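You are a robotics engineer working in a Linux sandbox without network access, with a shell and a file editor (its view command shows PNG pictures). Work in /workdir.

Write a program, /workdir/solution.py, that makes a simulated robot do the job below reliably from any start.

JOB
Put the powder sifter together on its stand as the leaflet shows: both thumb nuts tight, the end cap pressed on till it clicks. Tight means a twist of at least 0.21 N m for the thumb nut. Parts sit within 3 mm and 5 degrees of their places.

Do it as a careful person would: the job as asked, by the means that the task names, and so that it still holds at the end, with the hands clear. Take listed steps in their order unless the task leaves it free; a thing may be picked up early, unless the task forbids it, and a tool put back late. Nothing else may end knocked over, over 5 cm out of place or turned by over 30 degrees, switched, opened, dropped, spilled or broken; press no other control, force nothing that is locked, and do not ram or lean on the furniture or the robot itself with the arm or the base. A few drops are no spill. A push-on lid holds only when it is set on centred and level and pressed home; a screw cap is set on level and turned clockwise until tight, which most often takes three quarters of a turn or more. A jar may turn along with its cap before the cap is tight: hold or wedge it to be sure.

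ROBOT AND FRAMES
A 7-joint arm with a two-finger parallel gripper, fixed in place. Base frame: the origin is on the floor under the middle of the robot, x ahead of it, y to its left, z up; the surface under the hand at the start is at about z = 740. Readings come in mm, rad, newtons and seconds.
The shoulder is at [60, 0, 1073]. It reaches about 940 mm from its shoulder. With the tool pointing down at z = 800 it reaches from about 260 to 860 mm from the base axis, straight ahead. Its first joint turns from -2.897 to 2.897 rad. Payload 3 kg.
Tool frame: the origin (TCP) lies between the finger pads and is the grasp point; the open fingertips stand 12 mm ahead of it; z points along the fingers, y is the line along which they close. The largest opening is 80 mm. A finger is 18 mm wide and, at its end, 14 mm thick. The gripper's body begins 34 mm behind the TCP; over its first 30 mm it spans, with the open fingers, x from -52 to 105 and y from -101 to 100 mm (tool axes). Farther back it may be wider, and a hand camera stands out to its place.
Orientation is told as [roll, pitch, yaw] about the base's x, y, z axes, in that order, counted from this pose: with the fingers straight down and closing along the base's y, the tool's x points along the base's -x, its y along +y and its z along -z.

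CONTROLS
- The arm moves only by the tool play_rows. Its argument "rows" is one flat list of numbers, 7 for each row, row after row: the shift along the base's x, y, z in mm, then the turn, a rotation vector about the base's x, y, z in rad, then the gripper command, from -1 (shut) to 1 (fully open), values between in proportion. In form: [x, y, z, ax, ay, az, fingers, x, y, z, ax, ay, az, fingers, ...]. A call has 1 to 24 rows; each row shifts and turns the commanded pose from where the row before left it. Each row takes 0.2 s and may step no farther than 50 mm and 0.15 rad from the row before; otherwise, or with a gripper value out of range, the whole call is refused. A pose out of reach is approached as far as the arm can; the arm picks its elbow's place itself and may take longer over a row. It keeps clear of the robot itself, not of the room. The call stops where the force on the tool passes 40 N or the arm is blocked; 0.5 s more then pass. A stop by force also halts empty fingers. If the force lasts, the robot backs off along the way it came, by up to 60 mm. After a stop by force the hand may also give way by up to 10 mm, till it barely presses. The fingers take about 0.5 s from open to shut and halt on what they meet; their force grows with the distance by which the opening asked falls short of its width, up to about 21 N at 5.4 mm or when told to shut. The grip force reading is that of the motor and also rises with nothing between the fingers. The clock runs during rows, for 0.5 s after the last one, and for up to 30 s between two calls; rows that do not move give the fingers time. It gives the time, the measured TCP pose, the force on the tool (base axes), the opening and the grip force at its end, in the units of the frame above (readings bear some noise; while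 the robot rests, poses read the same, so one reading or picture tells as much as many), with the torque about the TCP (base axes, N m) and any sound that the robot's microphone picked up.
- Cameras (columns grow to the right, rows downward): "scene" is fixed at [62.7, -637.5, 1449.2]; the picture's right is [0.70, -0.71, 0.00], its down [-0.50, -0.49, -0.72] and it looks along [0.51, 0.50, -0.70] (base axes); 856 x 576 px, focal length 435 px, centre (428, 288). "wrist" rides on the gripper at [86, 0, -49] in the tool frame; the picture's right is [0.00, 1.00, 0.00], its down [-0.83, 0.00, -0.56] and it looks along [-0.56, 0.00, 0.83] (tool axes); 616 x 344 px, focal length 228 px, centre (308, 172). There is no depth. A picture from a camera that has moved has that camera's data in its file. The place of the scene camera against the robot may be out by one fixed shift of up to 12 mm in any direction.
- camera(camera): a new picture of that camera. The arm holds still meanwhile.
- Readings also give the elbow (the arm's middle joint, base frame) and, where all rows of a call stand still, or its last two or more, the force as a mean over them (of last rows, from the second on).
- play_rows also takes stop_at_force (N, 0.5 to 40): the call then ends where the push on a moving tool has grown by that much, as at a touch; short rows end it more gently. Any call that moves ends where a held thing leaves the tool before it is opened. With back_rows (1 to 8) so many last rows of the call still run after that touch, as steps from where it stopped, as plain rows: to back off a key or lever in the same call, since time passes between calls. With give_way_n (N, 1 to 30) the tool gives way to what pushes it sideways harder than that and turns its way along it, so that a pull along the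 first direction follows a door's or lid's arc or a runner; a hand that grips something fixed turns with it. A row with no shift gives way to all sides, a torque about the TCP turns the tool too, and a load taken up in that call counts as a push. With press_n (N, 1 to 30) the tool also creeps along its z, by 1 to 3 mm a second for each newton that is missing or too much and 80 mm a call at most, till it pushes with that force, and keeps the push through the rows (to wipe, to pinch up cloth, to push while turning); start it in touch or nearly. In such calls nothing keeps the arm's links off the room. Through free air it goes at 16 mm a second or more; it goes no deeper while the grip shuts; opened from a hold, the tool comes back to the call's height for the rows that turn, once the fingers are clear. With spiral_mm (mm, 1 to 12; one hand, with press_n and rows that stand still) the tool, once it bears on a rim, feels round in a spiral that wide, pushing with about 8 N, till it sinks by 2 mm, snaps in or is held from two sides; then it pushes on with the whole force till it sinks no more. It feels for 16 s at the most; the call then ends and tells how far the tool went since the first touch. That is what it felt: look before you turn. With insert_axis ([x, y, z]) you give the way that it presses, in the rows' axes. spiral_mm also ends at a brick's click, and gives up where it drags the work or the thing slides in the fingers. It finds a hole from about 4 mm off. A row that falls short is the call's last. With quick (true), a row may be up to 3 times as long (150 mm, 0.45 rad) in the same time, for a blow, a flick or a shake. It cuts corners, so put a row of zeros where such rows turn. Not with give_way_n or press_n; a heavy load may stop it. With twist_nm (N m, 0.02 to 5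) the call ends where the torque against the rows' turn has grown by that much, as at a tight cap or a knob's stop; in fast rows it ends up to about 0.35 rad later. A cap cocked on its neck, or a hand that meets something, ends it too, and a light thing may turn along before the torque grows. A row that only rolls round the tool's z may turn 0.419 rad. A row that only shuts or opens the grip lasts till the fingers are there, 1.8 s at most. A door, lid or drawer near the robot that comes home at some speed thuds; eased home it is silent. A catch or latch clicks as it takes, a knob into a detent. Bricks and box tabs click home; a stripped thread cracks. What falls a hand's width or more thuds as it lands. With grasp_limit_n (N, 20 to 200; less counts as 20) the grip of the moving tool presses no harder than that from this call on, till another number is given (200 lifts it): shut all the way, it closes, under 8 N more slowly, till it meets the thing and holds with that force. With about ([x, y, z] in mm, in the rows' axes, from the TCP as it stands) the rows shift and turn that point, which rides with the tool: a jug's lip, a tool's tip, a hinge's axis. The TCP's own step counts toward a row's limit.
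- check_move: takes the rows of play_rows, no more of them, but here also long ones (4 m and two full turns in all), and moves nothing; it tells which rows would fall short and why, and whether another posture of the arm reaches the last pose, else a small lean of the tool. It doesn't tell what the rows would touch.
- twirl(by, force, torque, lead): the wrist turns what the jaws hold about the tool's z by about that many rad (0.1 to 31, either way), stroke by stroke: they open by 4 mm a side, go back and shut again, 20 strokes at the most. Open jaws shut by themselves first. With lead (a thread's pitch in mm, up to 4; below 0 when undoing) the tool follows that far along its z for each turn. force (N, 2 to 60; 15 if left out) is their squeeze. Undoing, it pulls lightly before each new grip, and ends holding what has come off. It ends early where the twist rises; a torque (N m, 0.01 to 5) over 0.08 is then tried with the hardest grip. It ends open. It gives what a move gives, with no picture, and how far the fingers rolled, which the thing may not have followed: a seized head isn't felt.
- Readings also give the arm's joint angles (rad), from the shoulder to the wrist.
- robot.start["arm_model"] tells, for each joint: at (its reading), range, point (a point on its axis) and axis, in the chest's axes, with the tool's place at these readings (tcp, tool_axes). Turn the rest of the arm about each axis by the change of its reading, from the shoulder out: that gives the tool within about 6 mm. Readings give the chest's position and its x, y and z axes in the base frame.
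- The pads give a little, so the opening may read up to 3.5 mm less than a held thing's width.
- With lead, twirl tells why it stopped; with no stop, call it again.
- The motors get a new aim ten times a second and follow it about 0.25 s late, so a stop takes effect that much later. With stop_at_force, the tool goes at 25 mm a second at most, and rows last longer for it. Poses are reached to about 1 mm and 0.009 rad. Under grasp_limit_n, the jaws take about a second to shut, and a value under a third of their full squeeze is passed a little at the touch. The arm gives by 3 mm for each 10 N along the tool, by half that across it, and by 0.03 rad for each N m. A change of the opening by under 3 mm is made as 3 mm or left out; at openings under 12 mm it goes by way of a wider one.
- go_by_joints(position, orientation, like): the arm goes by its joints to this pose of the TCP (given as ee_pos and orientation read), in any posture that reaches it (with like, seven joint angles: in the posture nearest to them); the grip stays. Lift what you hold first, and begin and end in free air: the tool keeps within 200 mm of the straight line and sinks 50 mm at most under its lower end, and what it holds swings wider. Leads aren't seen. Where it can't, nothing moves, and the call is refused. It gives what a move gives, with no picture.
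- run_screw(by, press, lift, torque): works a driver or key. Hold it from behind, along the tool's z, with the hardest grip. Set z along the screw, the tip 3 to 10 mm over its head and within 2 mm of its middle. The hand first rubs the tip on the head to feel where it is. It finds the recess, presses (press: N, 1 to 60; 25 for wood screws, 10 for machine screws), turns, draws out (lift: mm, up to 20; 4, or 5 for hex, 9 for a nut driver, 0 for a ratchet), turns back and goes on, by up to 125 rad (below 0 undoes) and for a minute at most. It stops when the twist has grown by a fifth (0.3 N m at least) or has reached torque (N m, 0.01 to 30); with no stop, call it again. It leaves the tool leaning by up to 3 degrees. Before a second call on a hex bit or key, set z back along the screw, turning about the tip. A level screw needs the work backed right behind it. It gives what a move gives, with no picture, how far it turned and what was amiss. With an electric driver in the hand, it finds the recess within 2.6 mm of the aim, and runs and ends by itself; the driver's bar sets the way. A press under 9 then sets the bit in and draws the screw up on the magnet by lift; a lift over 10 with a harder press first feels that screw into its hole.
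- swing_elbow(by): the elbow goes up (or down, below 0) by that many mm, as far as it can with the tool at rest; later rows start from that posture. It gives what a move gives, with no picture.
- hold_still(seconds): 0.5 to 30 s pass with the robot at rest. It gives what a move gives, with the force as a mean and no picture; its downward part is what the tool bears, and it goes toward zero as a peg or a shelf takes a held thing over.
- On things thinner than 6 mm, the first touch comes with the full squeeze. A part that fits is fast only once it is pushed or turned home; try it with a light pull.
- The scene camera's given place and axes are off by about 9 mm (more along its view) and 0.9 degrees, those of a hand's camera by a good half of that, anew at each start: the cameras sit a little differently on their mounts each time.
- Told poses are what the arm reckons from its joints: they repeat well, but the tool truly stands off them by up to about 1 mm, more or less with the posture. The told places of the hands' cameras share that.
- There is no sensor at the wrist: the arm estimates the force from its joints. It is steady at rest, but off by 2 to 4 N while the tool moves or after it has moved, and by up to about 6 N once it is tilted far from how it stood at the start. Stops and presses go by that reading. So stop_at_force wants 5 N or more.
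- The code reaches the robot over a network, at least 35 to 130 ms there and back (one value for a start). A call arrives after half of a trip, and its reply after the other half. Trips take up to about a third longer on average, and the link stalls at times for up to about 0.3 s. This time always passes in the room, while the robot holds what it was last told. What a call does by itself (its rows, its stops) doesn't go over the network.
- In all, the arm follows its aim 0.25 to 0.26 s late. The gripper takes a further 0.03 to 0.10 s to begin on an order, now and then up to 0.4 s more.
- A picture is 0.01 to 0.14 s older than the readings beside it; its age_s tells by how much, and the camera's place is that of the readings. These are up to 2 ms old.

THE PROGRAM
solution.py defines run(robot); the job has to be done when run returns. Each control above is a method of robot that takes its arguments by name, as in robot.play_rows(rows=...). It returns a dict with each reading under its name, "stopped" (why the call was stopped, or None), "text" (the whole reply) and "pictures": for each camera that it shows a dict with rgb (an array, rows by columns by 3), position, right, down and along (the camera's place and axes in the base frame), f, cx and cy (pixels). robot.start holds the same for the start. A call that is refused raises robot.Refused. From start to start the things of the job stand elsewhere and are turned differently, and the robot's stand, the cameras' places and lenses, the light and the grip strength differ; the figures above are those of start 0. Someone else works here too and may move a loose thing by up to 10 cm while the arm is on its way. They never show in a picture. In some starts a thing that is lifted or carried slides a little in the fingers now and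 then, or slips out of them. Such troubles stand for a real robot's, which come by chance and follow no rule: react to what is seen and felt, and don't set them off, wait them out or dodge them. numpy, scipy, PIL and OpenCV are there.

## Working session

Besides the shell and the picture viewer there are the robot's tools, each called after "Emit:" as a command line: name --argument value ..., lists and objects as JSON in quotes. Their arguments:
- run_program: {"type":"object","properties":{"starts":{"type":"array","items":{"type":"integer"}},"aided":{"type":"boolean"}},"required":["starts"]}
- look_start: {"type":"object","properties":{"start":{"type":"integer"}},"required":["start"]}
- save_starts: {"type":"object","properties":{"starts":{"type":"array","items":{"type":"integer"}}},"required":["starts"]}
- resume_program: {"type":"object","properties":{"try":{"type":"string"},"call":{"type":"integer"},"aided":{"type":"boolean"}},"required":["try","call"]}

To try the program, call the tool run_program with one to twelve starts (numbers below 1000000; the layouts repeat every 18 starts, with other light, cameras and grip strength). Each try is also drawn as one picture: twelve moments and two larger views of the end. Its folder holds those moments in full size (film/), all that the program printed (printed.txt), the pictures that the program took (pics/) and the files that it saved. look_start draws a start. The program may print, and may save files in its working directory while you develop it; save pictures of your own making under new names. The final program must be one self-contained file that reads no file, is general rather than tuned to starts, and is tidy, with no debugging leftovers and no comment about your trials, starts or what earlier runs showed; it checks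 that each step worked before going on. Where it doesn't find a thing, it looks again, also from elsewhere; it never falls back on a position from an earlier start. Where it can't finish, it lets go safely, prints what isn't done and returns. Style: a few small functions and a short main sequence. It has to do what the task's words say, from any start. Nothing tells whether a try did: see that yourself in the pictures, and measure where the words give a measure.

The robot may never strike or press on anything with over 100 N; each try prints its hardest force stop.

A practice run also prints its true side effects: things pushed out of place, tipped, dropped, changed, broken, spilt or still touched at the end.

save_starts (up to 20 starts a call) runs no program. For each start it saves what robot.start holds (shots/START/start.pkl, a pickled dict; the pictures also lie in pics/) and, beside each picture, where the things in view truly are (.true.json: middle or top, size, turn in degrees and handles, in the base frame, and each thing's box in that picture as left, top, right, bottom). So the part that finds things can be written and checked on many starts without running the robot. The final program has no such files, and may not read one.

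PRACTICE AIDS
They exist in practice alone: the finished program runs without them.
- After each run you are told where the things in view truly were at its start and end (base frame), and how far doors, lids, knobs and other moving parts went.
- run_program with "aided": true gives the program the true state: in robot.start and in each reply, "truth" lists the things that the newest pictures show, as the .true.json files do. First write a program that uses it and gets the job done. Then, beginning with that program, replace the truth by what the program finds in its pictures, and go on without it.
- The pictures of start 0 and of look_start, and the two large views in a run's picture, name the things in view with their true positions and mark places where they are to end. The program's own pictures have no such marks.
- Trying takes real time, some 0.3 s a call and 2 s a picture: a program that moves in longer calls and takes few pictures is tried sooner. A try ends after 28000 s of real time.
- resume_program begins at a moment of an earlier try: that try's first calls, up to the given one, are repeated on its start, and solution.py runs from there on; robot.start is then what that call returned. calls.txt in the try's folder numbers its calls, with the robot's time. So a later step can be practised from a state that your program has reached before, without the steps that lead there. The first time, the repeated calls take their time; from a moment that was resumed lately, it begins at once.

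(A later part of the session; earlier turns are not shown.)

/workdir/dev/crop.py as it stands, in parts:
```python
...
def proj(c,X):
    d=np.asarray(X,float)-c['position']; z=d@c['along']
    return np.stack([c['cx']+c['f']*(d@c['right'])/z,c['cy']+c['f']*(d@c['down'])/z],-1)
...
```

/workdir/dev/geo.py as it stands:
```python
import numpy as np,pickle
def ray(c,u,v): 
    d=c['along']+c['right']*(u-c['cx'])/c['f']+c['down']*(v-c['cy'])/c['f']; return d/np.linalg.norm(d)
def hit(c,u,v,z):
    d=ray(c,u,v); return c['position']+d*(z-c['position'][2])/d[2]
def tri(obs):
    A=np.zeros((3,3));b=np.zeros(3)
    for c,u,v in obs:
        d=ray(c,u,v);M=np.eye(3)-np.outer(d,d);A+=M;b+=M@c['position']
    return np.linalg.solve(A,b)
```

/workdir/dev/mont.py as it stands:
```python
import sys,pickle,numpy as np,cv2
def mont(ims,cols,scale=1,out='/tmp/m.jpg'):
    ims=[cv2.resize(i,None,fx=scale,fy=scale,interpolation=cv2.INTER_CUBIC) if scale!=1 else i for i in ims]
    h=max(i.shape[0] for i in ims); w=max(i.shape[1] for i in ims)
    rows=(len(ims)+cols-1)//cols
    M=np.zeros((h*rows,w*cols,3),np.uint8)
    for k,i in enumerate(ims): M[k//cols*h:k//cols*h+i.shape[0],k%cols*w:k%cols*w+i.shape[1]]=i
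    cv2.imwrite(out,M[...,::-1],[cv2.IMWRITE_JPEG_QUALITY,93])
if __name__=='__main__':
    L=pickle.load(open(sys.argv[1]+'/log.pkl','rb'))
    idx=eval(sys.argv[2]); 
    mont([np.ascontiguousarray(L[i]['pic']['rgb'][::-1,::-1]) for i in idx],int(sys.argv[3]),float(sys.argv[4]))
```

View /tmp/m.jpg

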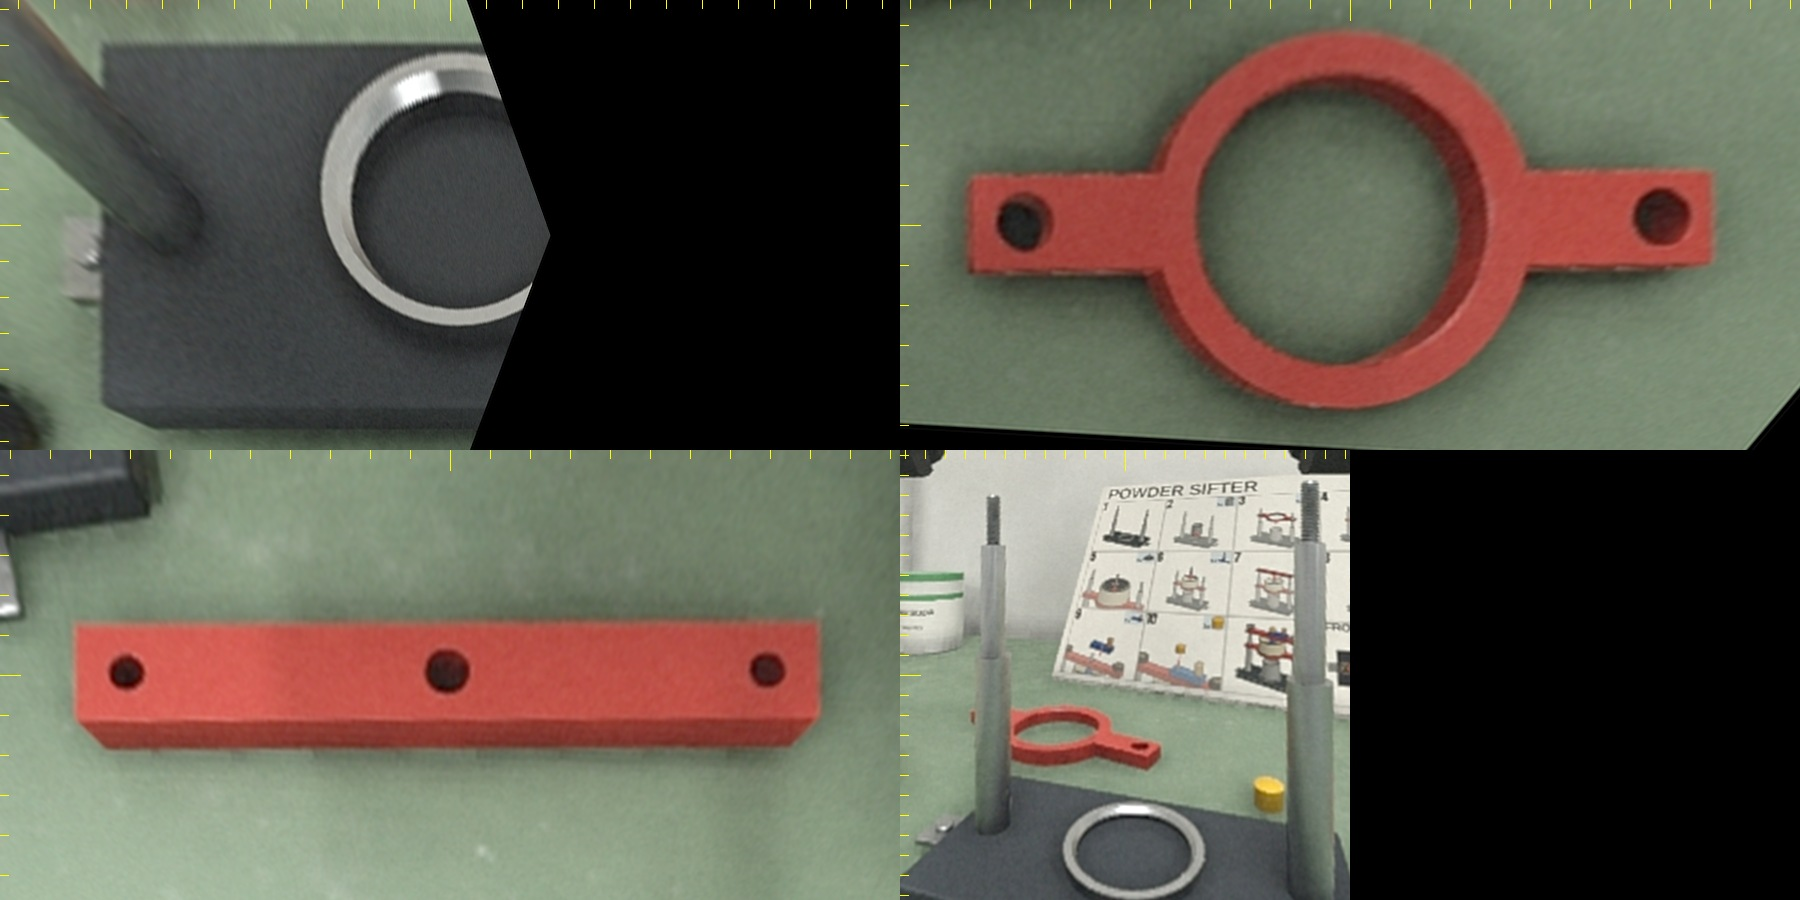

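```bash
cd /workdir; cat > dev/p1_vision.py <<'E'
"""Assembles the powder sifter on its stand.

Every part has a small edge model. The models are fitted to the hand camera's pictures to calibrate
that camera, to find a part on the table, to see how it sits in the fingers and to check its seat.
Lengths are in mm, angles in rad; a pose is a 4 x 4 matrix.
"""
from types import SimpleNamespace

import cv2
import numpy as np
from scipy.spatial.transform import Rotation

# ---------------------------------------------------------------- poses

UP = np.array([0.0, 0.0, 1.0])
inv = np.linalg.inv
norm = np.linalg.norm


def pose(at=(0, 0, 0), turn=(0, 0, 0)):
    T = np.eye(4)
    T[:3, :3] = Rotation.from_rotvec(np.array(turn, float)).as_matrix()
    T[:3, 3] = at
    return T


def level(x=0.0, y=0.0, z=0.0, yaw=0.0):
    return pose((x, y, z), (0, 0, yaw))


def carry(T, points):
    return np.asarray(points, float) @ T[:3, :3].T + T[:3, 3]


def turn_of(T):
    return Rotation.from_matrix(T[:3, :3]).as_rotvec()


def yaw_of(T):
    return np.arctan2(T[1, 0], T[0, 0])


def lean_of(T):
    return np.arccos(np.clip(T[2, 2], -1, 1))


def wrap(angle, period=2 * np.pi):
    return (angle + period / 2) % period - period / 2


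# ---------------------------------------------------------------- edge models

class Shape:
    """The edges that can be seen on a thing, and the surfaces that may hide them."""

    def __init__(self, spacing=2.0):
        self.spacing = spacing
        self.points, self.tangents = np.zeros((0, 3)), np.zeros((0, 3))
        self.cones, self.flanks, self.boxes = [], [], []

    def count(self, length):
        return max(2, int(round(length / self.spacing)))

    def add(self, points, tangents):
        self.points = np.vstack([self.points, points])
        self.tangents = np.vstack([self.tangents, np.broadcast_to(tangents, points.shape)])
        return self

    def segment(self, a, b):
        a, b = np.array(a, float), np.array(b, float)
        n = self.count(norm(b - a))
        return a + np.outer((np.arange(n) + 0.5) / n, b - a), np.tile((b - a) / norm(b - a), (n, 1))

    def line(self, *corners):
        for a, b in zip(corners, corners[1:]):
            self.add(*self.segment(a, b))
        return self

    def ring(self, r, z, x=0.0, arc=(0, 2 * np.pi)):
        n = max(12, self.count(r * (arc[1] - arc[0])))
        a = arc[0] + (arc[1] - arc[0]) * (np.arange(n) + 0.5) / n
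        return self.add(np.c_[x + r * np.cos(a), r * np.sin(a), np.full(n, z)], np.c_[-np.sin(a), np.cos(a), 0 * a])

    def lathe(self, profile, rings=(), flanks=(), x=0.0):
        """A turned solid; rings and flanks number the corners and the sides of its profile that show."""
        sides = [(x, *a, *b) for a, b in zip(profile, profile[1:])]
        self.cones += sides
        self.flanks += [sides[i] for i in flanks]
        for i in rings:
            self.ring(*profile[i], x)
        return self

    def box(self, low, high, edges=True):
        self.boxes.append((np.array(low, float), np.array(high, float)))
        (x0, y0, z0), (x1, y1, z1) = low, high
        corners = [(x0, y0), (x1, y0), (x1, y1), (x0, y1)] if edges else []
        for a, b in zip(corners, corners[1:] + corners[:1]):
            self.line((*b, z0), (*a, z0), (*a, z1), (*b, z1))
        return self

    def outline(self, eye):
        """Points and tangents of all edges as seen from eye, hidden ones included."""
        found = [(self.points, self.tangents)]
        for x, r0, z0, r1, z1 in self.flanks:
            cos = (r0 + (r1 - r0) / (z1 - z0) * (eye[2] - z0)) / max(np.hypot(eye[0] - x, eye[1]), 1e-6)
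            for side in (-1, 1) if abs(cos) < 0.97 else ():
                a = np.arctan2(eye[1], eye[0] - x) + side * np.arccos(cos)
                ends = [(x + r * np.cos(a), r * np.sin(a), z) for r, z in ((r0 + 0.01, z0), (r1 + 0.01, z1))]
                found.append(self.segment(*ends))
        return np.vstack([f[0] for f in found]), np.vstack([f[1] for f in found])

    def hides(self, points, eye):
        """Which points this shape hides from eye."""
        d = eye - points
        d = d / norm(d, axis=1)[:, None] + 1e-9
        hidden = np.zeros(len(points), bool)
        for low, high in self.boxes:
            t0, t1 = (low + 0.05 - points) / d, (high - 0.05 - points) / d
            leave = np.maximum(t0, t1).min(1)
            hidden |= (np.minimum(t0, t1).max(1) < leave) & (leave > 0.3)
        for x, r0, z0, r1, z1 in self.cones:
            p = points - (x, 0, z0)
            if z0 == z1:
                t = -p[:, 2] / d[:, 2]
                r = norm(p[:, :2] + t[:, None] * d[:, :2], axis=1)
                hidden |= (t > 0.3) & (r > min(r0, r1)) & (r < max(r0, r1))
                continue
            k = (r1 - r0) / (z1 - z0)
            r = r0 + k * p[:, 2]
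            a = (d[:, :2] ** 2).sum(1) - (k * d[:, 2]) ** 2
            b = (p[:, :2] * d[:, :2]).sum(1) - r * k * d[:, 2]
            square = b * b - a * ((p[:, :2] ** 2).sum(1) - r * r)
            for sign in (-1, 1):
                t = (-b + sign * np.sqrt(np.abs(square))) / a
                along = (p[:, 2] + t * d[:, 2]) / (z1 - z0)
                hidden |= (square > 0) & (t > 0.3) & (along > 0) & (along < 1)
        return hidden


# ---------------------------------------------------------------- pictures and model fitting

def sample(image, uv):
    """The image at the pixel places uv (..., 2), interpolated."""
    flat = (uv.reshape(-1, 2) - 0.5).astype(np.float32)
    grid = np.resize(flat, (len(flat) // 1000 + 1, 1000, 2)) if len(flat) else np.zeros((1, 1, 2), np.float32)
    values = cv2.remap(image, grid, None, cv2.INTER_LINEAR)
    return values.reshape(-1, *image.shape[2:])[:len(flat)].reshape(uv.shape[:-1] + image.shape[2:])


class View:
    """A picture, the camera's pose, and the things (shape, pose) that may stand in the way."""

    def __init__(self, picture):
        self.rgb = np.asarray(picture["rgb"])
        self.f, self.centre = picture["f"], np.array([picture["cx"], picture["cy"]])
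        self.told = np.eye(4)
        self.told[:3, :3] = Rotation.from_matrix(np.c_[picture["right"], picture["down"], picture["along"]]).as_matrix()
        self.told[:3, 3] = picture["position"]
        self.camera, self.screens = self.told, []
        gain = 125 / max(np.percentile(self.rgb, 60), 20)
        self.smooth = cv2.GaussianBlur(self.rgb.astype(np.float32) * np.float32(gain), (0, 0), 0.6)
        gx, gy = (cv2.Sobel(self.smooth, -1, *d, scale=1 / 8) for d in ((1, 0), (0, 1)))
        xx, yy, xy = (gx * gx).sum(2), (gy * gy).sum(2), (gx * gy).sum(2)
        self.grain = np.dstack([xx - yy, 2 * xy]) / (xx + yy + 40)[..., None]

    def pixels(self, points):
        """Pixel places of points given in the camera's own frame."""
        return self.centre + self.f * points[..., :2] / np.maximum(points[..., 2:], 1.0)

    def inside(self, uv, margin=3):
        return np.all((uv > margin) & (uv < np.array(self.rgb.shape[1::-1]) - margin), axis=-1)

    def clear(self, points):
        """Which points (base frame) are in the picture and not behind a screen."""
        seen = self.inside(self.pixels(carry(inv(self.camera), points)))
        for shape, T in self.screens:
            seen &= ~shape.hides(carry(inv(T), points), carry(inv(T), self.camera[:3, 3]))
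        return seen

    def edges(self, shape, T):
        """The edge points of a shape at pose T that should show, with their normals in the picture."""
        local = inv(self.camera) @ T
        eye = inv(local)[:3, 3]
        points, tangents = shape.outline(eye)
        along = self.pixels(carry(local, points + 0.1 * tangents)) - self.pixels(carry(local, points))
        length = norm(along, axis=1)
        keep = self.clear(carry(T, points)) & ~shape.hides(points, eye)
        keep &= length > 0.025 * self.f / norm(points - eye, axis=1)
        return points[keep], along[keep][:, ::-1] * (1, -1) / length[keep, None]

    def match(self, uv, normals, reach):
        """Offset (px) along each normal to the likeliest edge of the picture, and that edge's strength (0 to 1)."""
        steps = np.arange(-np.ceil(reach * 3) - 3, np.ceil(reach * 3) + 3.5) / 2
        line = uv[:, None] + steps[:, None] * normals[:, None]
        aside = (normals[:, ::-1] * (1, -1))[:, None]
        profile = sum(sample(self.smooth, line + k * aside) for k in (-1, 0, 1)) / 3
        slope = norm(profile[:, 2:] - profile[:, :-2], axis=2)
        before, peak, after = slope[:, :-2], slope[:, 1:-1], slope[:, 2:]
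        offset = steps[2:-2] + 0.25 * (before - after) / np.minimum(before - 2 * peak + after, -1e-6)
        strength = ((peak >= before) & (peak > after)) * peak ** 2 / (peak ** 2 + 50)
        best = np.arange(len(uv)), np.argmax(strength * np.exp(-0.5 * (steps[2:-2] / reach) ** 2), axis=1)
        return np.where(strength[best] > 0, offset[best], 9.0), strength[best]


def refine(scene, x, spread, reaches=(3, 2, 1.5, 1, 1, 1), prior=None):
    """Fits the numbers x, known to within spread, so that the edges of scene(x) fall on the pictures' edges.

    scene(x) lists (view, shape, pose). Returns x, the share of the edges that was found, and x's scatter.
    """
    x, spread = np.array(x, float), np.array(spread, float)
    prior = x.copy() if prior is None else prior
    for reach in reaches:
        items = scene(x)
        nudged = [scene(x + step) for step in np.diag(spread * 1e-3)]
        hessian, pull, found = np.eye(len(x)), (prior - x) / spread, [np.zeros(0)]
        for i, (view, shape, T) in enumerate(items):
            points, normals = view.edges(shape, T)
            uv = view.pixels(carry(inv(view.camera) @ T, points))
            offset, strength = view.match(uv, normals, reach)
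            moved = [view.pixels(carry(inv(view.camera) @ other[i][2], points)) - uv for other in nudged]
            slopes = (np.array(moved) * normals).sum(2) * 1e3
            weight = 2 * strength / (1 + (offset / (0.6 * reach)) ** 2) ** 2
            hessian += (slopes * weight) @ slopes.T
            pull += slopes @ (weight * offset)
            found.append((np.abs(offset) < 0.8) & (strength > 0.25))
        x += spread * np.linalg.solve(hessian, pull)
    found = np.concatenate(found)
    return x, found.sum() / max(len(found), 30), spread * np.sqrt(np.diag(inv(hessian)))


def likeness(views, shape, poses, blur):
    """How well the shape's edges run along the pictures' edges, for each of many like poses."""
    total, count = np.zeros(len(poses)), 0
    for view in views:
        points, normals = view.edges(shape, poses[len(poses) // 2])
        thin = slice(None, None, len(points) // 150 + 1)
        points, normals = points[thin], normals[thin]
        local = inv(view.camera) @ poses
        uv = view.pixels(points @ local[:, :3, :3].transpose(0, 2, 1) + local[:, None, :3, 3])
        wanted = np.c_[normals[:, 0] ** 2 - normals[:, 1] ** 2, 2 * normals[:, 0] * normals[:, 1]]
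        total += (sample(cv2.GaussianBlur(view.grain, (0, 0), blur), uv) * wanted).sum((1, 2))
        count += len(points)
    return total / max(count, 30)
E
cat > dev/draw.py <<'E'
import sys; sys.path.insert(0,'dev')
from p1_vision import *
from mont import mont
def overlay(view,items,size=460,half=None,centre=None):
    U=[];G=[]
    for shape,T in items:
        p,n=view.edges(shape,T); uv=view.pixels(carry(inv(view.camera)@T,p)); o,s=view.match(uv,n,1); U.append(uv); G.append((abs(o)<.8)&(s>.25))
    U=np.vstack(U);G=np.concatenate(G)
    if len(U)==0: U=np.array([[0,0],[616,344.]]);G=[0,0]
    c=(U.min(0)+U.max(0))/2 if centre is None else np.array(centre); h=half or max((U.max(0)-U.min(0)).max()/2+8,25); k=size/2/h
    M=np.array([[-k,0,size/2+k*(c[0]-.5)-.5],[0,-k,size/2+k*(c[1]-.5)-.5]])
    im=cv2.warpAffine(view.rgb,M,(size,size),flags=cv2.INTER_CUBIC)
    im=np.clip((im/255.)**.8*265,0,255).astype(np.uint8)
    for u,g in zip(U,G):
        q=size/2-k*(u-c)-.5
        cv2.circle(im,tuple((q*16).astype(int).tolist()),16,(0,255,255) if g else (255,0,255),-1,cv2.LINE_AA,4)
    return im
E
cat > dev/dims.py <<'E'
import sys,pickle; sys.path.insert(0,'dev')
from draw import *
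L=pickle.load(open('runs/004_start4/cal.pkl','rb'))
V=[View(l['cal']) for l in L]
FING=Shape().box((-12,37,-60),(12,70,14),False).box((-12,-70,-60),(12,-37,14),False)
for v,l in zip(V,L):
    T=np.eye(4);T[:3,:3]=l['R'];T[:3,3]=l['p']; v.screens=[(FING,v.camera@inv(View(l['pic']).told)@T)]
Shape.count=lambda s,l:24
def fitdims(make,d,T0,idx,fixed=(),show=4,free=(3,3,1e-3,.03),own=0.3):
    keys=[k for k in d if k not in fixed]; n=len(keys)
    x=np.r_[0,0,0,0,[d[k] for k in keys],np.zeros(3*len(idx))]; x0=x.copy(); sp=np.r_[free,[1.5]*n,[own]*3*len(idx)]
    def get(x,j): return make(SimpleNamespace(**{**d,**dict(zip(keys,x[4:]))})),pose(x[4+n+3*j:][:3])@T0@level(*x[:4])
    for reach in (5,4,3,2,2,1.5,1,1,1):
        H=np.diag(1/sp**2); g=(x0-x)/sp**2; fr=[]
        for j,i in enumerate(idx):
            v=V[i]
            def pts(x):
                s,T=get(x,j); loc=inv(v.camera)@T; eye=inv(loc)[:3,3]; p,t=s.outline(eye); return s,T,loc,eye,p,t,v.pixels(carry(loc,p))
            s,T,loc,eye,p,t,uv=pts(x)
            al=v.pixels(carry(loc,p+.1*t))-uv; ln=norm(al,axis=1); k=v.clear(carry(T,p))&~s.hides(p,eye)&(ln>.025*v.f/norm(p-eye,axis=1))
            nn=al[k][:,::-1]*(1,-1)/ln[k,None]; o,st=v.match(uv[k],nn,reach); w=st/(1+(o/.6/reach)**2)**2
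            J=np.zeros((len(x),k.sum()))
            for a in list(range(4+n if reach<3.5 else 4))+list(range(4+n+3*j,7+n+3*j)):
                y=x.copy();y[a]+=1e-4; u2=pts(y)[-1]
                if len(u2)==len(uv): J[a]=((u2-uv)[k]*nn).sum(1)*1e4
            H+=(J*w)@J.T; g+=J@(w*o); fr.append(np.mean((abs(o)<.8)&(st>.25)))
        x+=np.linalg.solve(H,g)
    sd=np.sqrt(np.diag(inv(H))); T=T0@level(*x[:4])
    print(make.__name__,T[:3,3].round(1),np.degrees(yaw_of(T)).round(1),np.round(np.mean(fr),2),' '.join(f'{k}={x[4+a]:.2f}'+('?' if sd[4+a]>.3 else '') for a,k in enumerate(keys)))
    return [overlay(V[i],[get(x,j)]) for j,i in list(enumerate(idx))[:show]]
def stand(d):
    s=Shape().box((-d.a,-d.b,0),(d.a,d.b,d.h))
    s.lathe([(d.ro,d.h),(d.ro,d.rh),(d.rc,d.rh),(d.ri,d.rz),(d.ri,d.h)],rings=(1,2,3))
    for x in (-d.x,d.x): s.lathe([(d.r1,d.h),(d.r1,d.z1),(d.r2,d.z1),(d.r2,d.z2),(d.r3,d.z2),(d.r3,d.z3-1),(d.r4,d.z3),(0,d.z3)],rings=(0,1,3,6),flanks=(0,2,4),x=x)
    return s
def cradle(d):
    s=Shape().lathe([(d.ri,0),(d.ro,0),(d.ro,d.h),(d.ri,d.h),(d.ri,0)],rings=(0,3))
    a=np.arcsin(d.b/d.ro); x0=d.ro*np.cos(a)
    for k in (0,np.pi):
        for z in (0,d.h): s.ring(d.ro,z,arc=(k+a,k+np.pi-a))
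    for k in (-1,1):
        s.box((min(k*40,k*d.a),-d.b,0),(max(k*40,k*d.a),d.b,d.h),False).ring(d.rh,d.h,k*d.x)
        for z in (0,d.h): s.line((k*x0,-d.b,z),(k*d.a,-d.b,z),(k*d.a,d.b,z),(k*x0,d.b,z))
    return s
def bar(d): return Shape().box((-d.a,-d.b,0),(d.a,d.b,d.h)).ring(d.r,d.h,-d.x).ring(d.r,d.h,d.x).ring(d.rc,d.h)
def cup(d): return Shape().lathe([(0,0),(d.r0,0),(d.r,d.h),(d.ri,d.h),(d.ri,2),(0,2)],rings=(1,2,3),flanks=(1,))
def hopper(d): return Shape().lathe([(d.r0,0),(d.r1,d.z1),(d.r1,d.z2),(d.r,d.z2),(d.r,d.h),(d.ri,d.h),(d.ri,d.zl),(d.rl,d.zl),(d.rl,d.z1),(d.r0-2,0)],rings=(0,1,3,4,5,6,7),flanks=(0,1,3))
def disc(d): return Shape().lathe([(0,0),(d.r,0),(d.r,d.h),(d.ri,d.h),(d.rh,d.h),(d.rp,d.h),(d.rp,d.z-1),(d.rt,d.z),(0,d.z)],rings=(1,2,3,4,6,7),flanks=(5,))
def paddle(d):
    s=Shape().lathe([(d.r,0),(d.r,d.z1),(d.r2,d.z1),(d.r2,d.z2),(0,d.z2)],rings=(0,1,3),flanks=(0,2))
    s.box((-d.a,-d.b,d.z0),(d.a,d.b,d.h)).box((-d.q,-d.q,d.z2),(d.q,d.q,d.z3))
    return s.lathe([(d.r3,d.z3),(d.r3,d.z-1),(d.r4,d.z),(0,d.z)],rings=(2,),flanks=(0,))
def crank(d):
    s=Shape().box((-d.a0,-d.b,0),(d.a1,d.b,d.h)).line(*[(x*d.q,y*d.q,d.h) for x,y in((1,1),(-1,1),(-1,-1),(1,-1),(1,1))])
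    return s.lathe([(d.r0,d.h),(d.r,d.z0),(d.r,d.z1),(d.rt,d.z),(0,d.z)],rings=(1,3),flanks=(1,),x=d.x)
def nut(d): return Shape().lathe([(d.rb,0),(d.rb,d.z0),(d.r,d.z0),(d.r,d.h),(d.rt,d.h),(d.ri,d.h),(d.ri,0)],rings=(0,2,3,4,5),flanks=(0,2))
def cap(d): return Shape().lathe([(d.r,0),(d.r,d.z1),(d.rt,d.h),(0,d.h)],rings=(0,1,2),flanks=(0,))
def near(X,n,far=260):
    o=[(norm(v.camera[:3,3]-X),i) for i,v in enumerate(V) if v.clear(np.array([X],float))[0] and v.inside(v.pixels(carry(inv(v.camera),X)),30)]
    return [i for d,i in sorted(o)[:n] if d<far]
r=np.radians
J=dict(
stand=lambda:fitdims(stand,dict(a=100,b=50,h=12,ro=35,rh=18,rc=31,ri=28.5,rz=15,x=80,r1=9,z1=101,r2=6.5,z2=163,r3=4,z3=192,r4=3),level(360,536,740,r(-45)),[38,37,20,46,39,40,41,42,33,34,35,36,18,19,21,22,23,44,45,47,48,49,29]),
cradle=lambda:fitdims(cradle,dict(ri=36,ro=47,h=12,b=12,a=93,rh=7,x=80),level(379,700,740,r(123)),[36,43,60,37,33,41]),
bar=lambda:fitdims(bar,dict(a=93,b=12,h=12,r=4.5,x=80,rc=5.5),level(560,503,740,r(37)),[14,15,16,17,35,12]),
cup=lambda:fitdims(cup,dict(r0=27.5,r=27.5,h=60,ri=26),level(18,748,740),[65,66,67,59,64,58]),
hopper=lambda:fitdims(hopper,dict(r0=20,r1=35.5,z1=14,z2=26,r=43,h=72,ri=40,zl=29,rl=33),level(205,691,740),[60,61,62,56,63,64,51,52,53,65]),
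disc=lambda:fitdims(disc,dict(r=39,h=4,ri=35,rh=9,rp=4,z=38,rt=3),level(328,387,740),[28,31,30,10,32,27,35]),
paddle=lambda:fitdims(paddle,dict(r=8,z1=38,r2=5,z2=52,a=37,b=1.5,z0=.5,h=12.5,q=3.6,z3=63.5,r3=3,z=72,r4=2),level(498,208,752,r(-61)),[0,1,2,3,4,5,6]),
nut=lambda:fitdims(nut,dict(rb=8,z0=5,r=14.3,h=16,rt=7.5,ri=4.2),level(177,567,740),[55,57,59,63,54,56,58,60]),
cap=lambda:fitdims(cap,dict(r=9,z1=13,rt=7.5,h=15),level(467,544,740),near([467,544,748],8)),
)
if __name__=='__main__':
    ims=[]
    for k in sys.argv[1:]: ims+=J[k]()
    mont(ims,4)
E
time python3 dev/dims.py stand cup hopper
```

```text
stand [359.9 533.8 740. ] -44.8 0.39 a=100.83 b=50.90 h=10.21 ro=34.79 rh=17.00 rc=31.16 ri=28.97 rz=14.16 x=80.28 r1=9.05 z1=101.87 r2=6.52 z2=163.68 r3=3.79 z3=191.98 r4=2.61
cup [ 16.5 747.8 740. ] -0.0 nan r0=27.55 r=27.48 h=60.29 ri=26.16
hopper [204.6 691.6 740. ] 0.0 0.84 r0=22.27 r1=35.78 z1=15.59 z2=26.18 r=43.19 h=72.04 ri=41.10 zl=28.94? rl=33.94?
numpy/_core/fromnumeric.py:3860: RuntimeWarning: Mean of empty slice.
  return _methods._mean(a, axis=axis, dtype=dtype,
numpy/_core/_methods.py:144: RuntimeWarning: invalid value encountered in scalar divide
  ret = ret.dtype.type(ret / rcount)

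real	0m10.094s
user	0m14.876s
sys	0m0.564s
```

View /tmp/m.jpg

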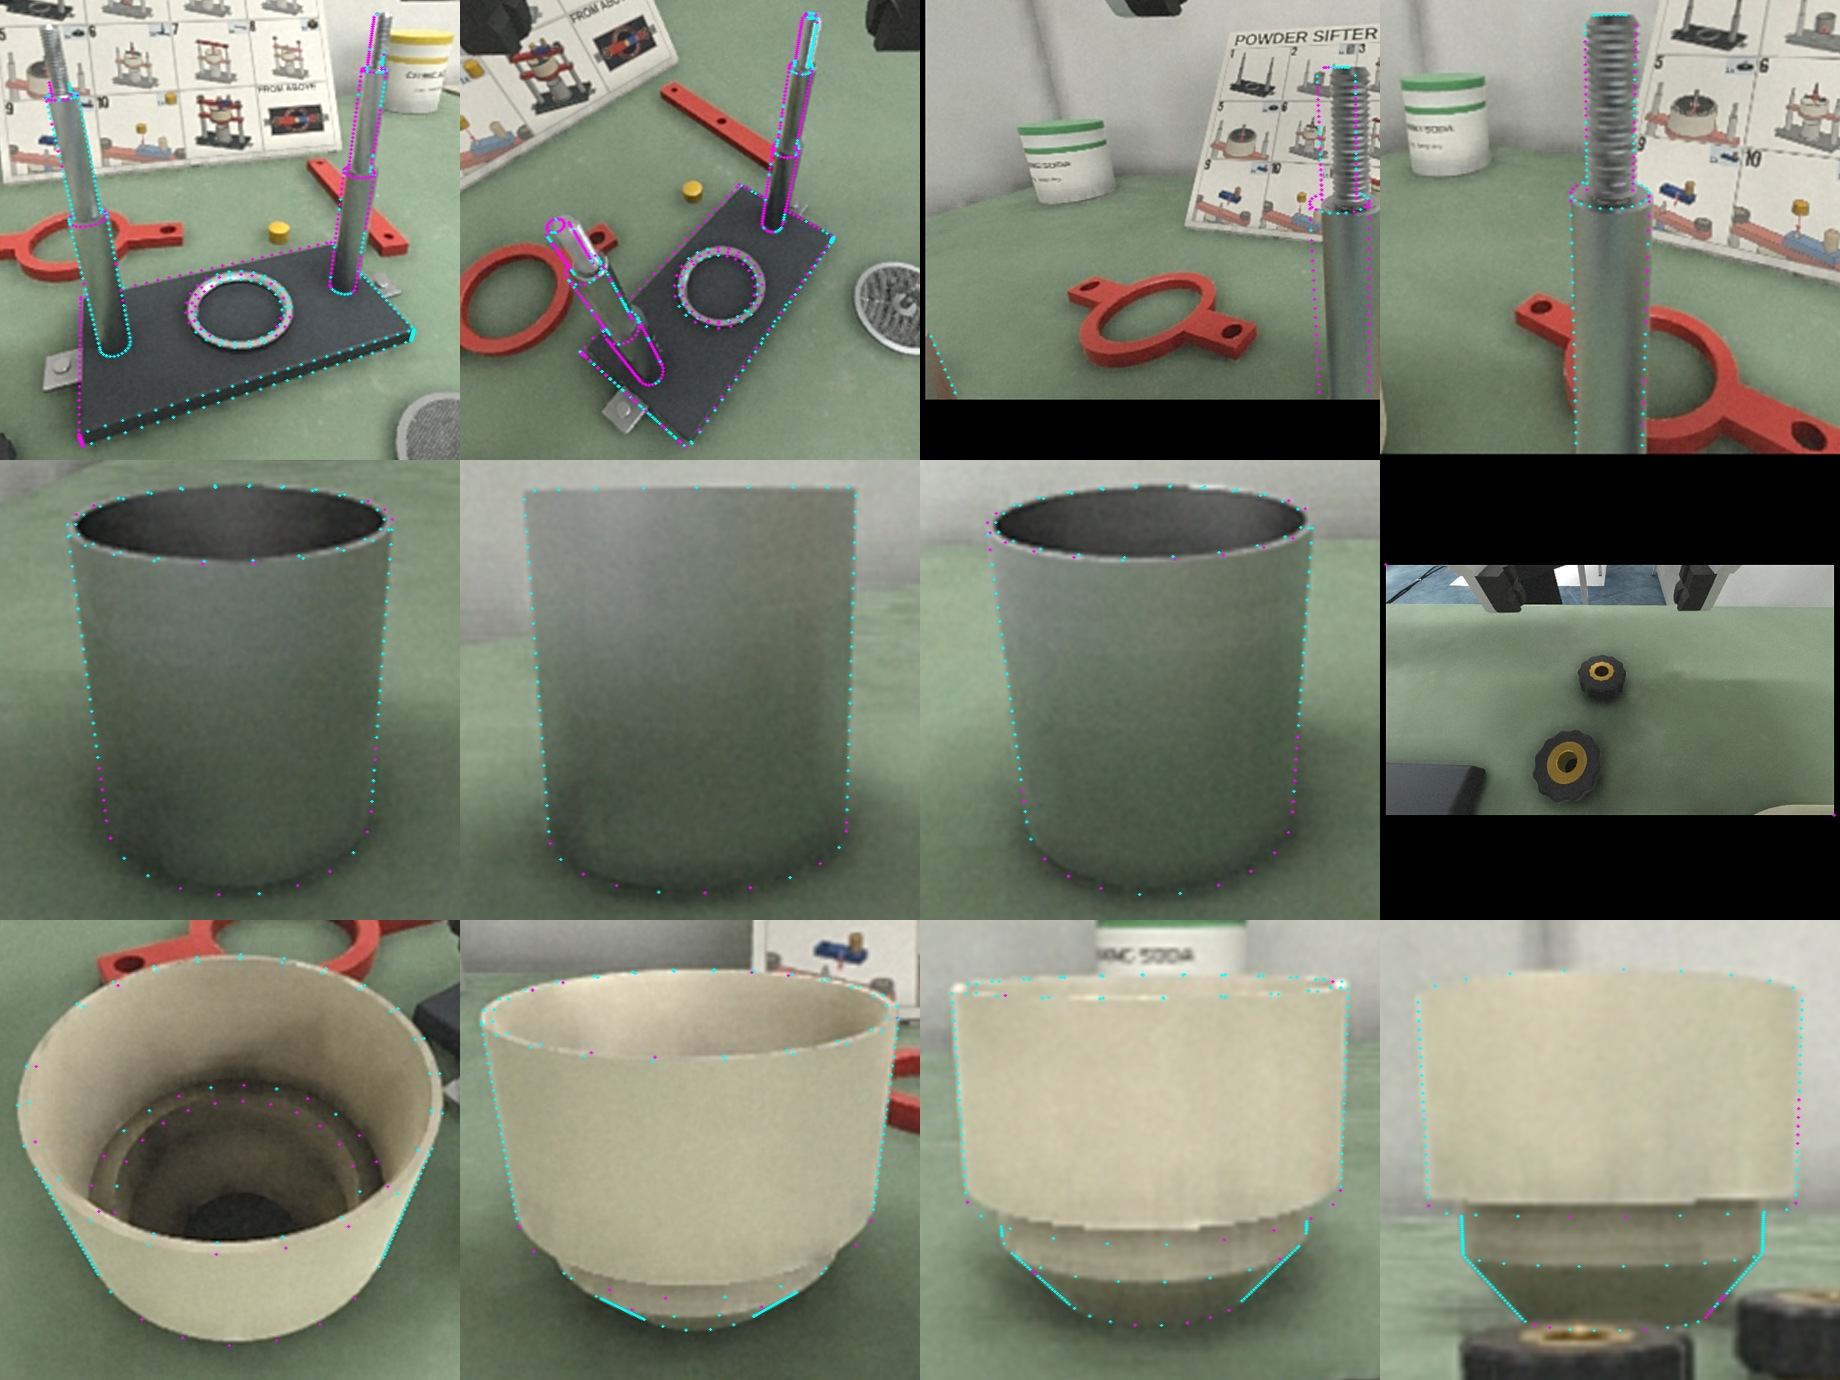

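```bash
cd /workdir; python3 - <<'E'
s=open('dev/dims.py').read()
s=s.replace("    keys=[k for k in d if","""    g=np.arange(-8,8.1,1); P=np.array([T0@level(a,b,0,c) for a in g for b in g for c in (-.03,-.015,0,.015,.03)])
    T0=P[np.argmax(likeness([V[i] for i in idx],make(SimpleNamespace(**d)),P,1.))]
    keys=[k for k in d if""").replace("(5,4,3,2,2,1.5,1,1,1)","(3.6,3,3,2,2,1.5,1,1,1)").replace("z2=26,","z2=29,").replace("zl=29,rl=33","zl=31,rl=34").replace("a=100,b=50,h=12","a=96,b=50,h=11")
s=s.replace("cap=lambda","crank=lambda:fitdims(crank,dict(a0=11,a1=53,b=11,h=11,q=4,r0=7,r=9,z0=14,z1=36,rt=6,z=39,x=42),CR,[10,12,13,28,31,7,30,27]),\ncap=lambda")
s=s.replace("r=np.radians","""r=np.radians
from geo import hit
h=hit(L[10]['cal'],616-(862-616),344-262,751); e=hit(L[10]['cal'],616-(840-616),344-325,751); CR=level(h[0],h[1],740,np.arctan2(*(e-h)[1::-1]))""")
s=s.replace("ims+=J[k]()","ims+=J[k]()[:2]").replace("mont(ims,4)","mont(ims,4,.85)")
open('dev/dims.py','w').write(s)
E
time python3 dev/dims.py stand disc paddle crank nut cap 2>/dev/null;  cp /tmp/m.jpg /tmp/m1.jpg; python3 dev/dims.py hopper cradle bar 2>/dev/null
```

```text
stand [359.8 530.3 740. ] -44.9 0.79 a=99.41 b=49.53 h=11.22 ro=34.28 rh=17.90 rc=30.17 ri=28.60 rz=14.96 x=80.17 r1=9.37 z1=104.63 r2=6.46 z2=164.28 r3=3.90 z3=191.92 r4=2.93
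disc [327.2 387.  740. ] -0.9 0.79 r=39.16 h=4.84 ri=34.96 rh=9.19 rp=3.97 z=37.75 rt=2.53
paddle [497.9 208.4 752. ] -61.1 0.83 r=7.91 z1=38.18 r2=4.94 z2=51.67 a=36.99 b=1.44 z0=0.11 h=11.99 q=3.36 z3=63.33 r3=2.98 z=71.91 r4=1.86
crank [367.2 315.6 740. ] -160.1 0.83 a0=11.02 a1=52.58 b=10.90 h=11.63 q=3.98 r0=7.00? r=7.91 z0=13.45 z1=36.00? rt=5.68 z=38.85 x=41.69
nut [176.1 567.6 740. ] -0.9 0.72 rb=8.63 z0=6.04 r=14.78 h=15.81 rt=7.38 ri=4.19
cap [465.8 544.  740. ] -0.9 0.9 r=8.79 z1=12.70 rt=9.09 h=13.00
hopper [204.6 691.6 740. ] -1.7 0.89 r0=22.28 r1=35.81 z1=15.59 z2=29.14 r=43.19 h=72.01 ri=41.06 zl=32.25? rl=33.34
cradle [378.1 699.7 740. ] 123.4 0.82 ri=36.69 ro=47.23 h=11.10 b=11.90 a=92.64 rh=7.01 x=79.96
bar [559.  503.1 740. ] 37.3 0.95 a=92.99 b=11.91 h=11.76 r=4.37 x=80.09 rc=5.53
real	0m13.463s
user	0m21.369s
sys	0m0.487s
```

View /tmp/m1.jpg

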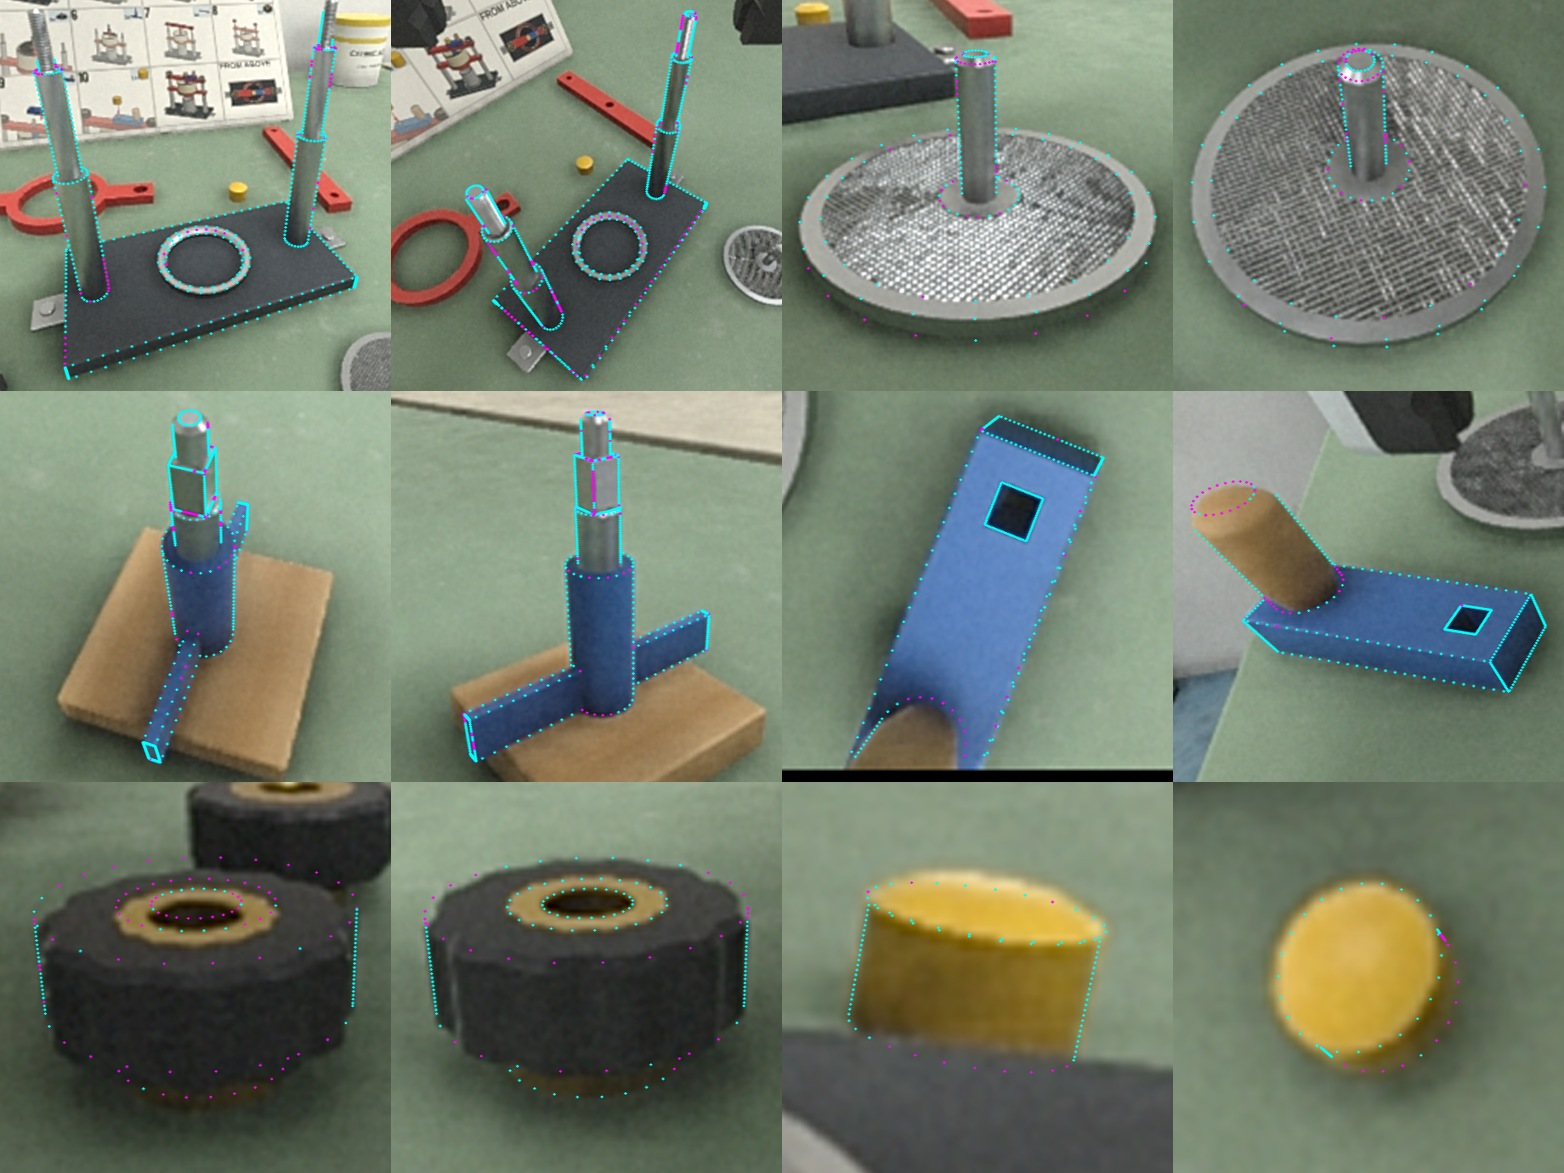

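```bash
cd /workdir
cat > dev/p2_parts.py <<'E'


# ---------------------------------------------------------------- the parts (origin: middle of the underside)

POST_X, STUD_TOP = 80.0, 192.0


def stand_shape():
    shape = Shape(3.0).box((-99.5, -49.5, 0), (99.5, 49.5, 11.5))
    shape.lathe([(34.3, 12), (34.3, 18), (30.3, 18), (28.6, 15), (28.6, 12)], rings=(1, 2, 3))
    post = [(9.4, 12), (9.4, 105), (6.5, 105), (6.5, 164.4), (3.9, 164.4), (3.9, 191), (2.9, STUD_TOP), (0, STUD_TOP)]
    for x in (-POST_X, POST_X):
        shape.lathe(post, rings=(1, 3, 6), flanks=(0, 2, 4), x=x)
    return shape


def cradle_shape():
    shape = Shape().lathe([(36.6, 0), (47, 0), (47, 12), (36.6, 12), (36.6, 0)], rings=(0, 3))
    for side in (-1, 1):
        shape.box((66 * side - 27, -12, 0), (66 * side + 27, 12, 12), edges=False).ring(7, 12, POST_X * side)
        for z in (0, 12):
            shape.ring(47, z, arc=np.pi / 2 * side + np.array([-1.31, 1.31]))
            shape.line((45.5 * side, -12, z), (93 * side, -12, z), (93 * side, 12, z), (45.5 * side, 12, z))
    return shape


def cup_shape():
    return Shape().lathe([(0, 0), (27.5, 0), (27.5, 60), (26.1, 60), (26.1, 2), (0, 2)], rings=(1, 2, 3), flanks=(1,))


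def hopper_shape():
    profile = [(22.3, 0), (35.8, 15.6), (35.8, 29), (43.1, 29), (43.1, 72), (41, 72), (41, 32), (33.5, 32), (20, 0)]
    return Shape().lathe(profile, rings=(0, 1, 3, 4, 5), flanks=(0, 1, 3))


def disc_shape():
    profile = [(0, 0), (39, 0), (39, 5), (35, 5), (9, 5), (4, 5), (4, 36.6), (2.6, 38), (0, 38)]
    return Shape(1.5).lathe(profile, rings=(1, 2, 3, 4, 7), flanks=(5,))


def paddle_shape():
    shape = Shape(1.2).lathe([(8, 0), (8, 38), (5, 38), (5, 51.8), (0, 51.8)], rings=(1, 3), flanks=(0, 2))
    shape.box((-37, -1.5, 0), (37, 1.5, 12)).box((-3.4, -3.4, 51.8), (3.4, 3.4, 63.4))
    return shape.lathe([(3, 63.4), (3, 71), (1.9, 72), (0, 72)], rings=(2,), flanks=(0,))


def bar_shape():
    return Shape().box((-93, -12, 0), (93, 12, 12)).ring(4.4, 12, -POST_X).ring(4.4, 12, POST_X).ring(5.5, 12)


def nut_shape():
    profile = [(8.6, 0), (8.6, 6), (14.4, 6), (14.4, 16), (7.4, 16), (4.2, 16), (4.2, 0)]
    return Shape(1.0).lathe(profile, rings=(0, 2, 3, 4, 5), flanks=(0, 2))


def crank_shape():
    shape = Shape(1.2).box((-11, -11, 0), (53, 11, 12))
    shape.line((4, 4, 12), (-4, 4, 12), (-4, -4, 12), (4, -4, 12), (4, 4, 12))
    return shape.lathe([(7, 12), (8, 14), (8, 36), (5.7, 39), (0, 39)], flanks=(1,), x=42)


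def cap_shape():
    return Shape(0.8).lathe([(8.9, 0), (8.9, 13), (5, 14.5), (0, 15)], rings=(0, 1), flanks=(0,))


def disk(r0, r1, z, x=0.0):
    """Points spread over a level annulus."""
    r, a = np.meshgrid(np.linspace(r0, r1, 3), np.arange(24) * np.pi / 12)
    return np.c_[x + (r * np.cos(a)).ravel(), (r * np.sin(a)).ravel(), np.full(r.size, z)]


def strip(x0, x1, y0, y1, z):
    """Points spread over a level rectangle."""
    x, y = np.meshgrid(np.linspace(x0, x1, 24), np.linspace(y0, y1, 3))
    return np.c_[x.ravel(), y.ravel(), np.full(x.size, z)]
E
cat > dev/col.py <<'E'
import sys,pickle,json,glob; sys.path.insert(0,'dev')
exec(open('dev/p1_vision.py').read()+open('dev/p2_parts.py').read())
def tint(rgb):
    lg=np.log(cv2.GaussianBlur(rgb.astype(np.float32),(0,0),.6)+6)
    t=np.dstack([lg[...,0]-lg[...,1],lg[...,2]-lg[...,1],lg.mean(2)])
    g=(t[...,0]<-.08)&(t[...,1]<-.05)&(t[...,0]>-.6)
    return t,np.median(t[g],0),g.mean()
P={'hopper cradle':[('red',disk(41,43,12))],'bridge bar':[('red',strip(-70,70,-4,4,12))],'sifter crank':[('blue',strip(10,28,-4,4,12)),('knob',disk(0,2,38,42))],'end cap':[('yellow',disk(0,3,14))],
'thumb nut':[('nutblack',disk(11,12,16)),('brass',disk(5.5,6,16))],'sifter hopper':[('beige',disk(30,42,72))],'sieve disc':[('mesh',disk(14,30,5))],'catch cup':[('cup',disk(5,22,60))],'sifter paddle':[('wood',np.r_[strip(-22,22,14,24,0),strip(-22,22,-24,-14,0)])]}
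COL={'red':0,'blue':1}
out={}
for d in sorted(glob.glob('shots/*'),key=lambda s:int(s[6:])):
    s=pickle.load(open(d+'/start.pkl','rb'))
    for c in ('scene','wrist'):
        v=View(s['pictures'][c]); t,tab,fr=tint(v.rgb); out.setdefault('table_'+c,[]).append([*tab])
        if c=='scene' and 0: continue
        for th in json.load(open(f'{d}/pics/000_{c}.true.json'))['things']:
            if th['name'] not in P: continue
            T=level(*th['centre'][:2],th['foot_top_z'][0],np.radians(th['yaw']))
            if 'crank' in th['name']: T=T@level(-21)
            b=th['box']; 
            if b[0]<3 or b[1]<3 or b[2]>v.rgb.shape[1]-3 or b[3]>v.rgb.shape[0]-3: continue
            sh=np.array([(b[0]+b[2])/2,(b[1]+b[3])/2])
            sz=np.array(th['size'])/2; cs=np.array([[x,y,z] for x in(-1,1) for y in (-1,1) for z in (-1,1)])*sz
            uvc=v.pixels(carry(inv(v.camera)@level(*th['centre'],np.radians(th['yaw'])),cs)); sh=sh-(uvc.min(0)+uvc.max(0))/2
            for n,p in P[th['name']]:
                uv=v.pixels(carry(inv(v.camera)@T,p))+sh
                out.setdefault(n,[]).append(np.median(sample(t,uv),0)-tab)
for k,a in out.items():
    a=np.array(a); print(k,len(a),*[np.percentile(a[:,i],[3,20,50,80,97]).round(2) for i in range(3)])
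E
python3 dev/col.py
```

```text
Traceback (most recent call last):
  File "/workdir/dev/col.py", line 21, in <module>
    b=th['box'];
      ~~^^^^^^^
KeyError: 'box'
```

Emit:
save_starts --starts '[18,19,20,21,22,23,24,25,26,27,28,29,30,31,32,33,34,35]'

```text
shots/18: start.pkl, pics/000_scene.true.json, pics/000_wrist.true.json
shots/19: start.pkl, pics/000_scene.true.json, pics/000_wrist.true.json
shots/20: start.pkl, pics/000_scene.true.json, pics/000_wrist.true.json
shots/21: start.pkl, pics/000_scene.true.json, pics/000_wrist.true.json
shots/22: start.pkl, pics/000_scene.true.json, pics/000_wrist.true.json
shots/23: start.pkl, pics/000_scene.true.json, pics/000_wrist.true.json
shots/24: start.pkl, pics/000_scene.true.json, pics/000_wrist.true.json
shots/25: start.pkl, pics/000_scene.true.json, pics/000_wrist.true.json
shots/26: start.pkl, pics/000_scene.true.json, pics/000_wrist.true.json
shots/27: start.pkl, pics/000_scene.true.json, pics/000_wrist.true.json
shots/28: start.pkl, pics/000_scene.true.json, pics/000_wrist.true.json
shots/29: start.pkl, pics/000_scene.true.json, pics/000_wrist.true.json
shots/30: start.pkl, pics/000_scene.true.json, pics/000_wrist.true.json
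shots/31: start.pkl, pics/000_scene.true.json, pics/000_wrist.true.json
shots/32: start.pkl, pics/000_scene.true.json, pics/000_wrist.true.json
shots/33: start.pkl, pics/000_scene.true.json, pics/000_wrist.true.json
shots/34: start.pkl, pics/000_scene.true.json, pics/000_wrist.true.json
shots/35: start.pkl, pics/000_scene.true.json, pics/000_wrist.true.json
```

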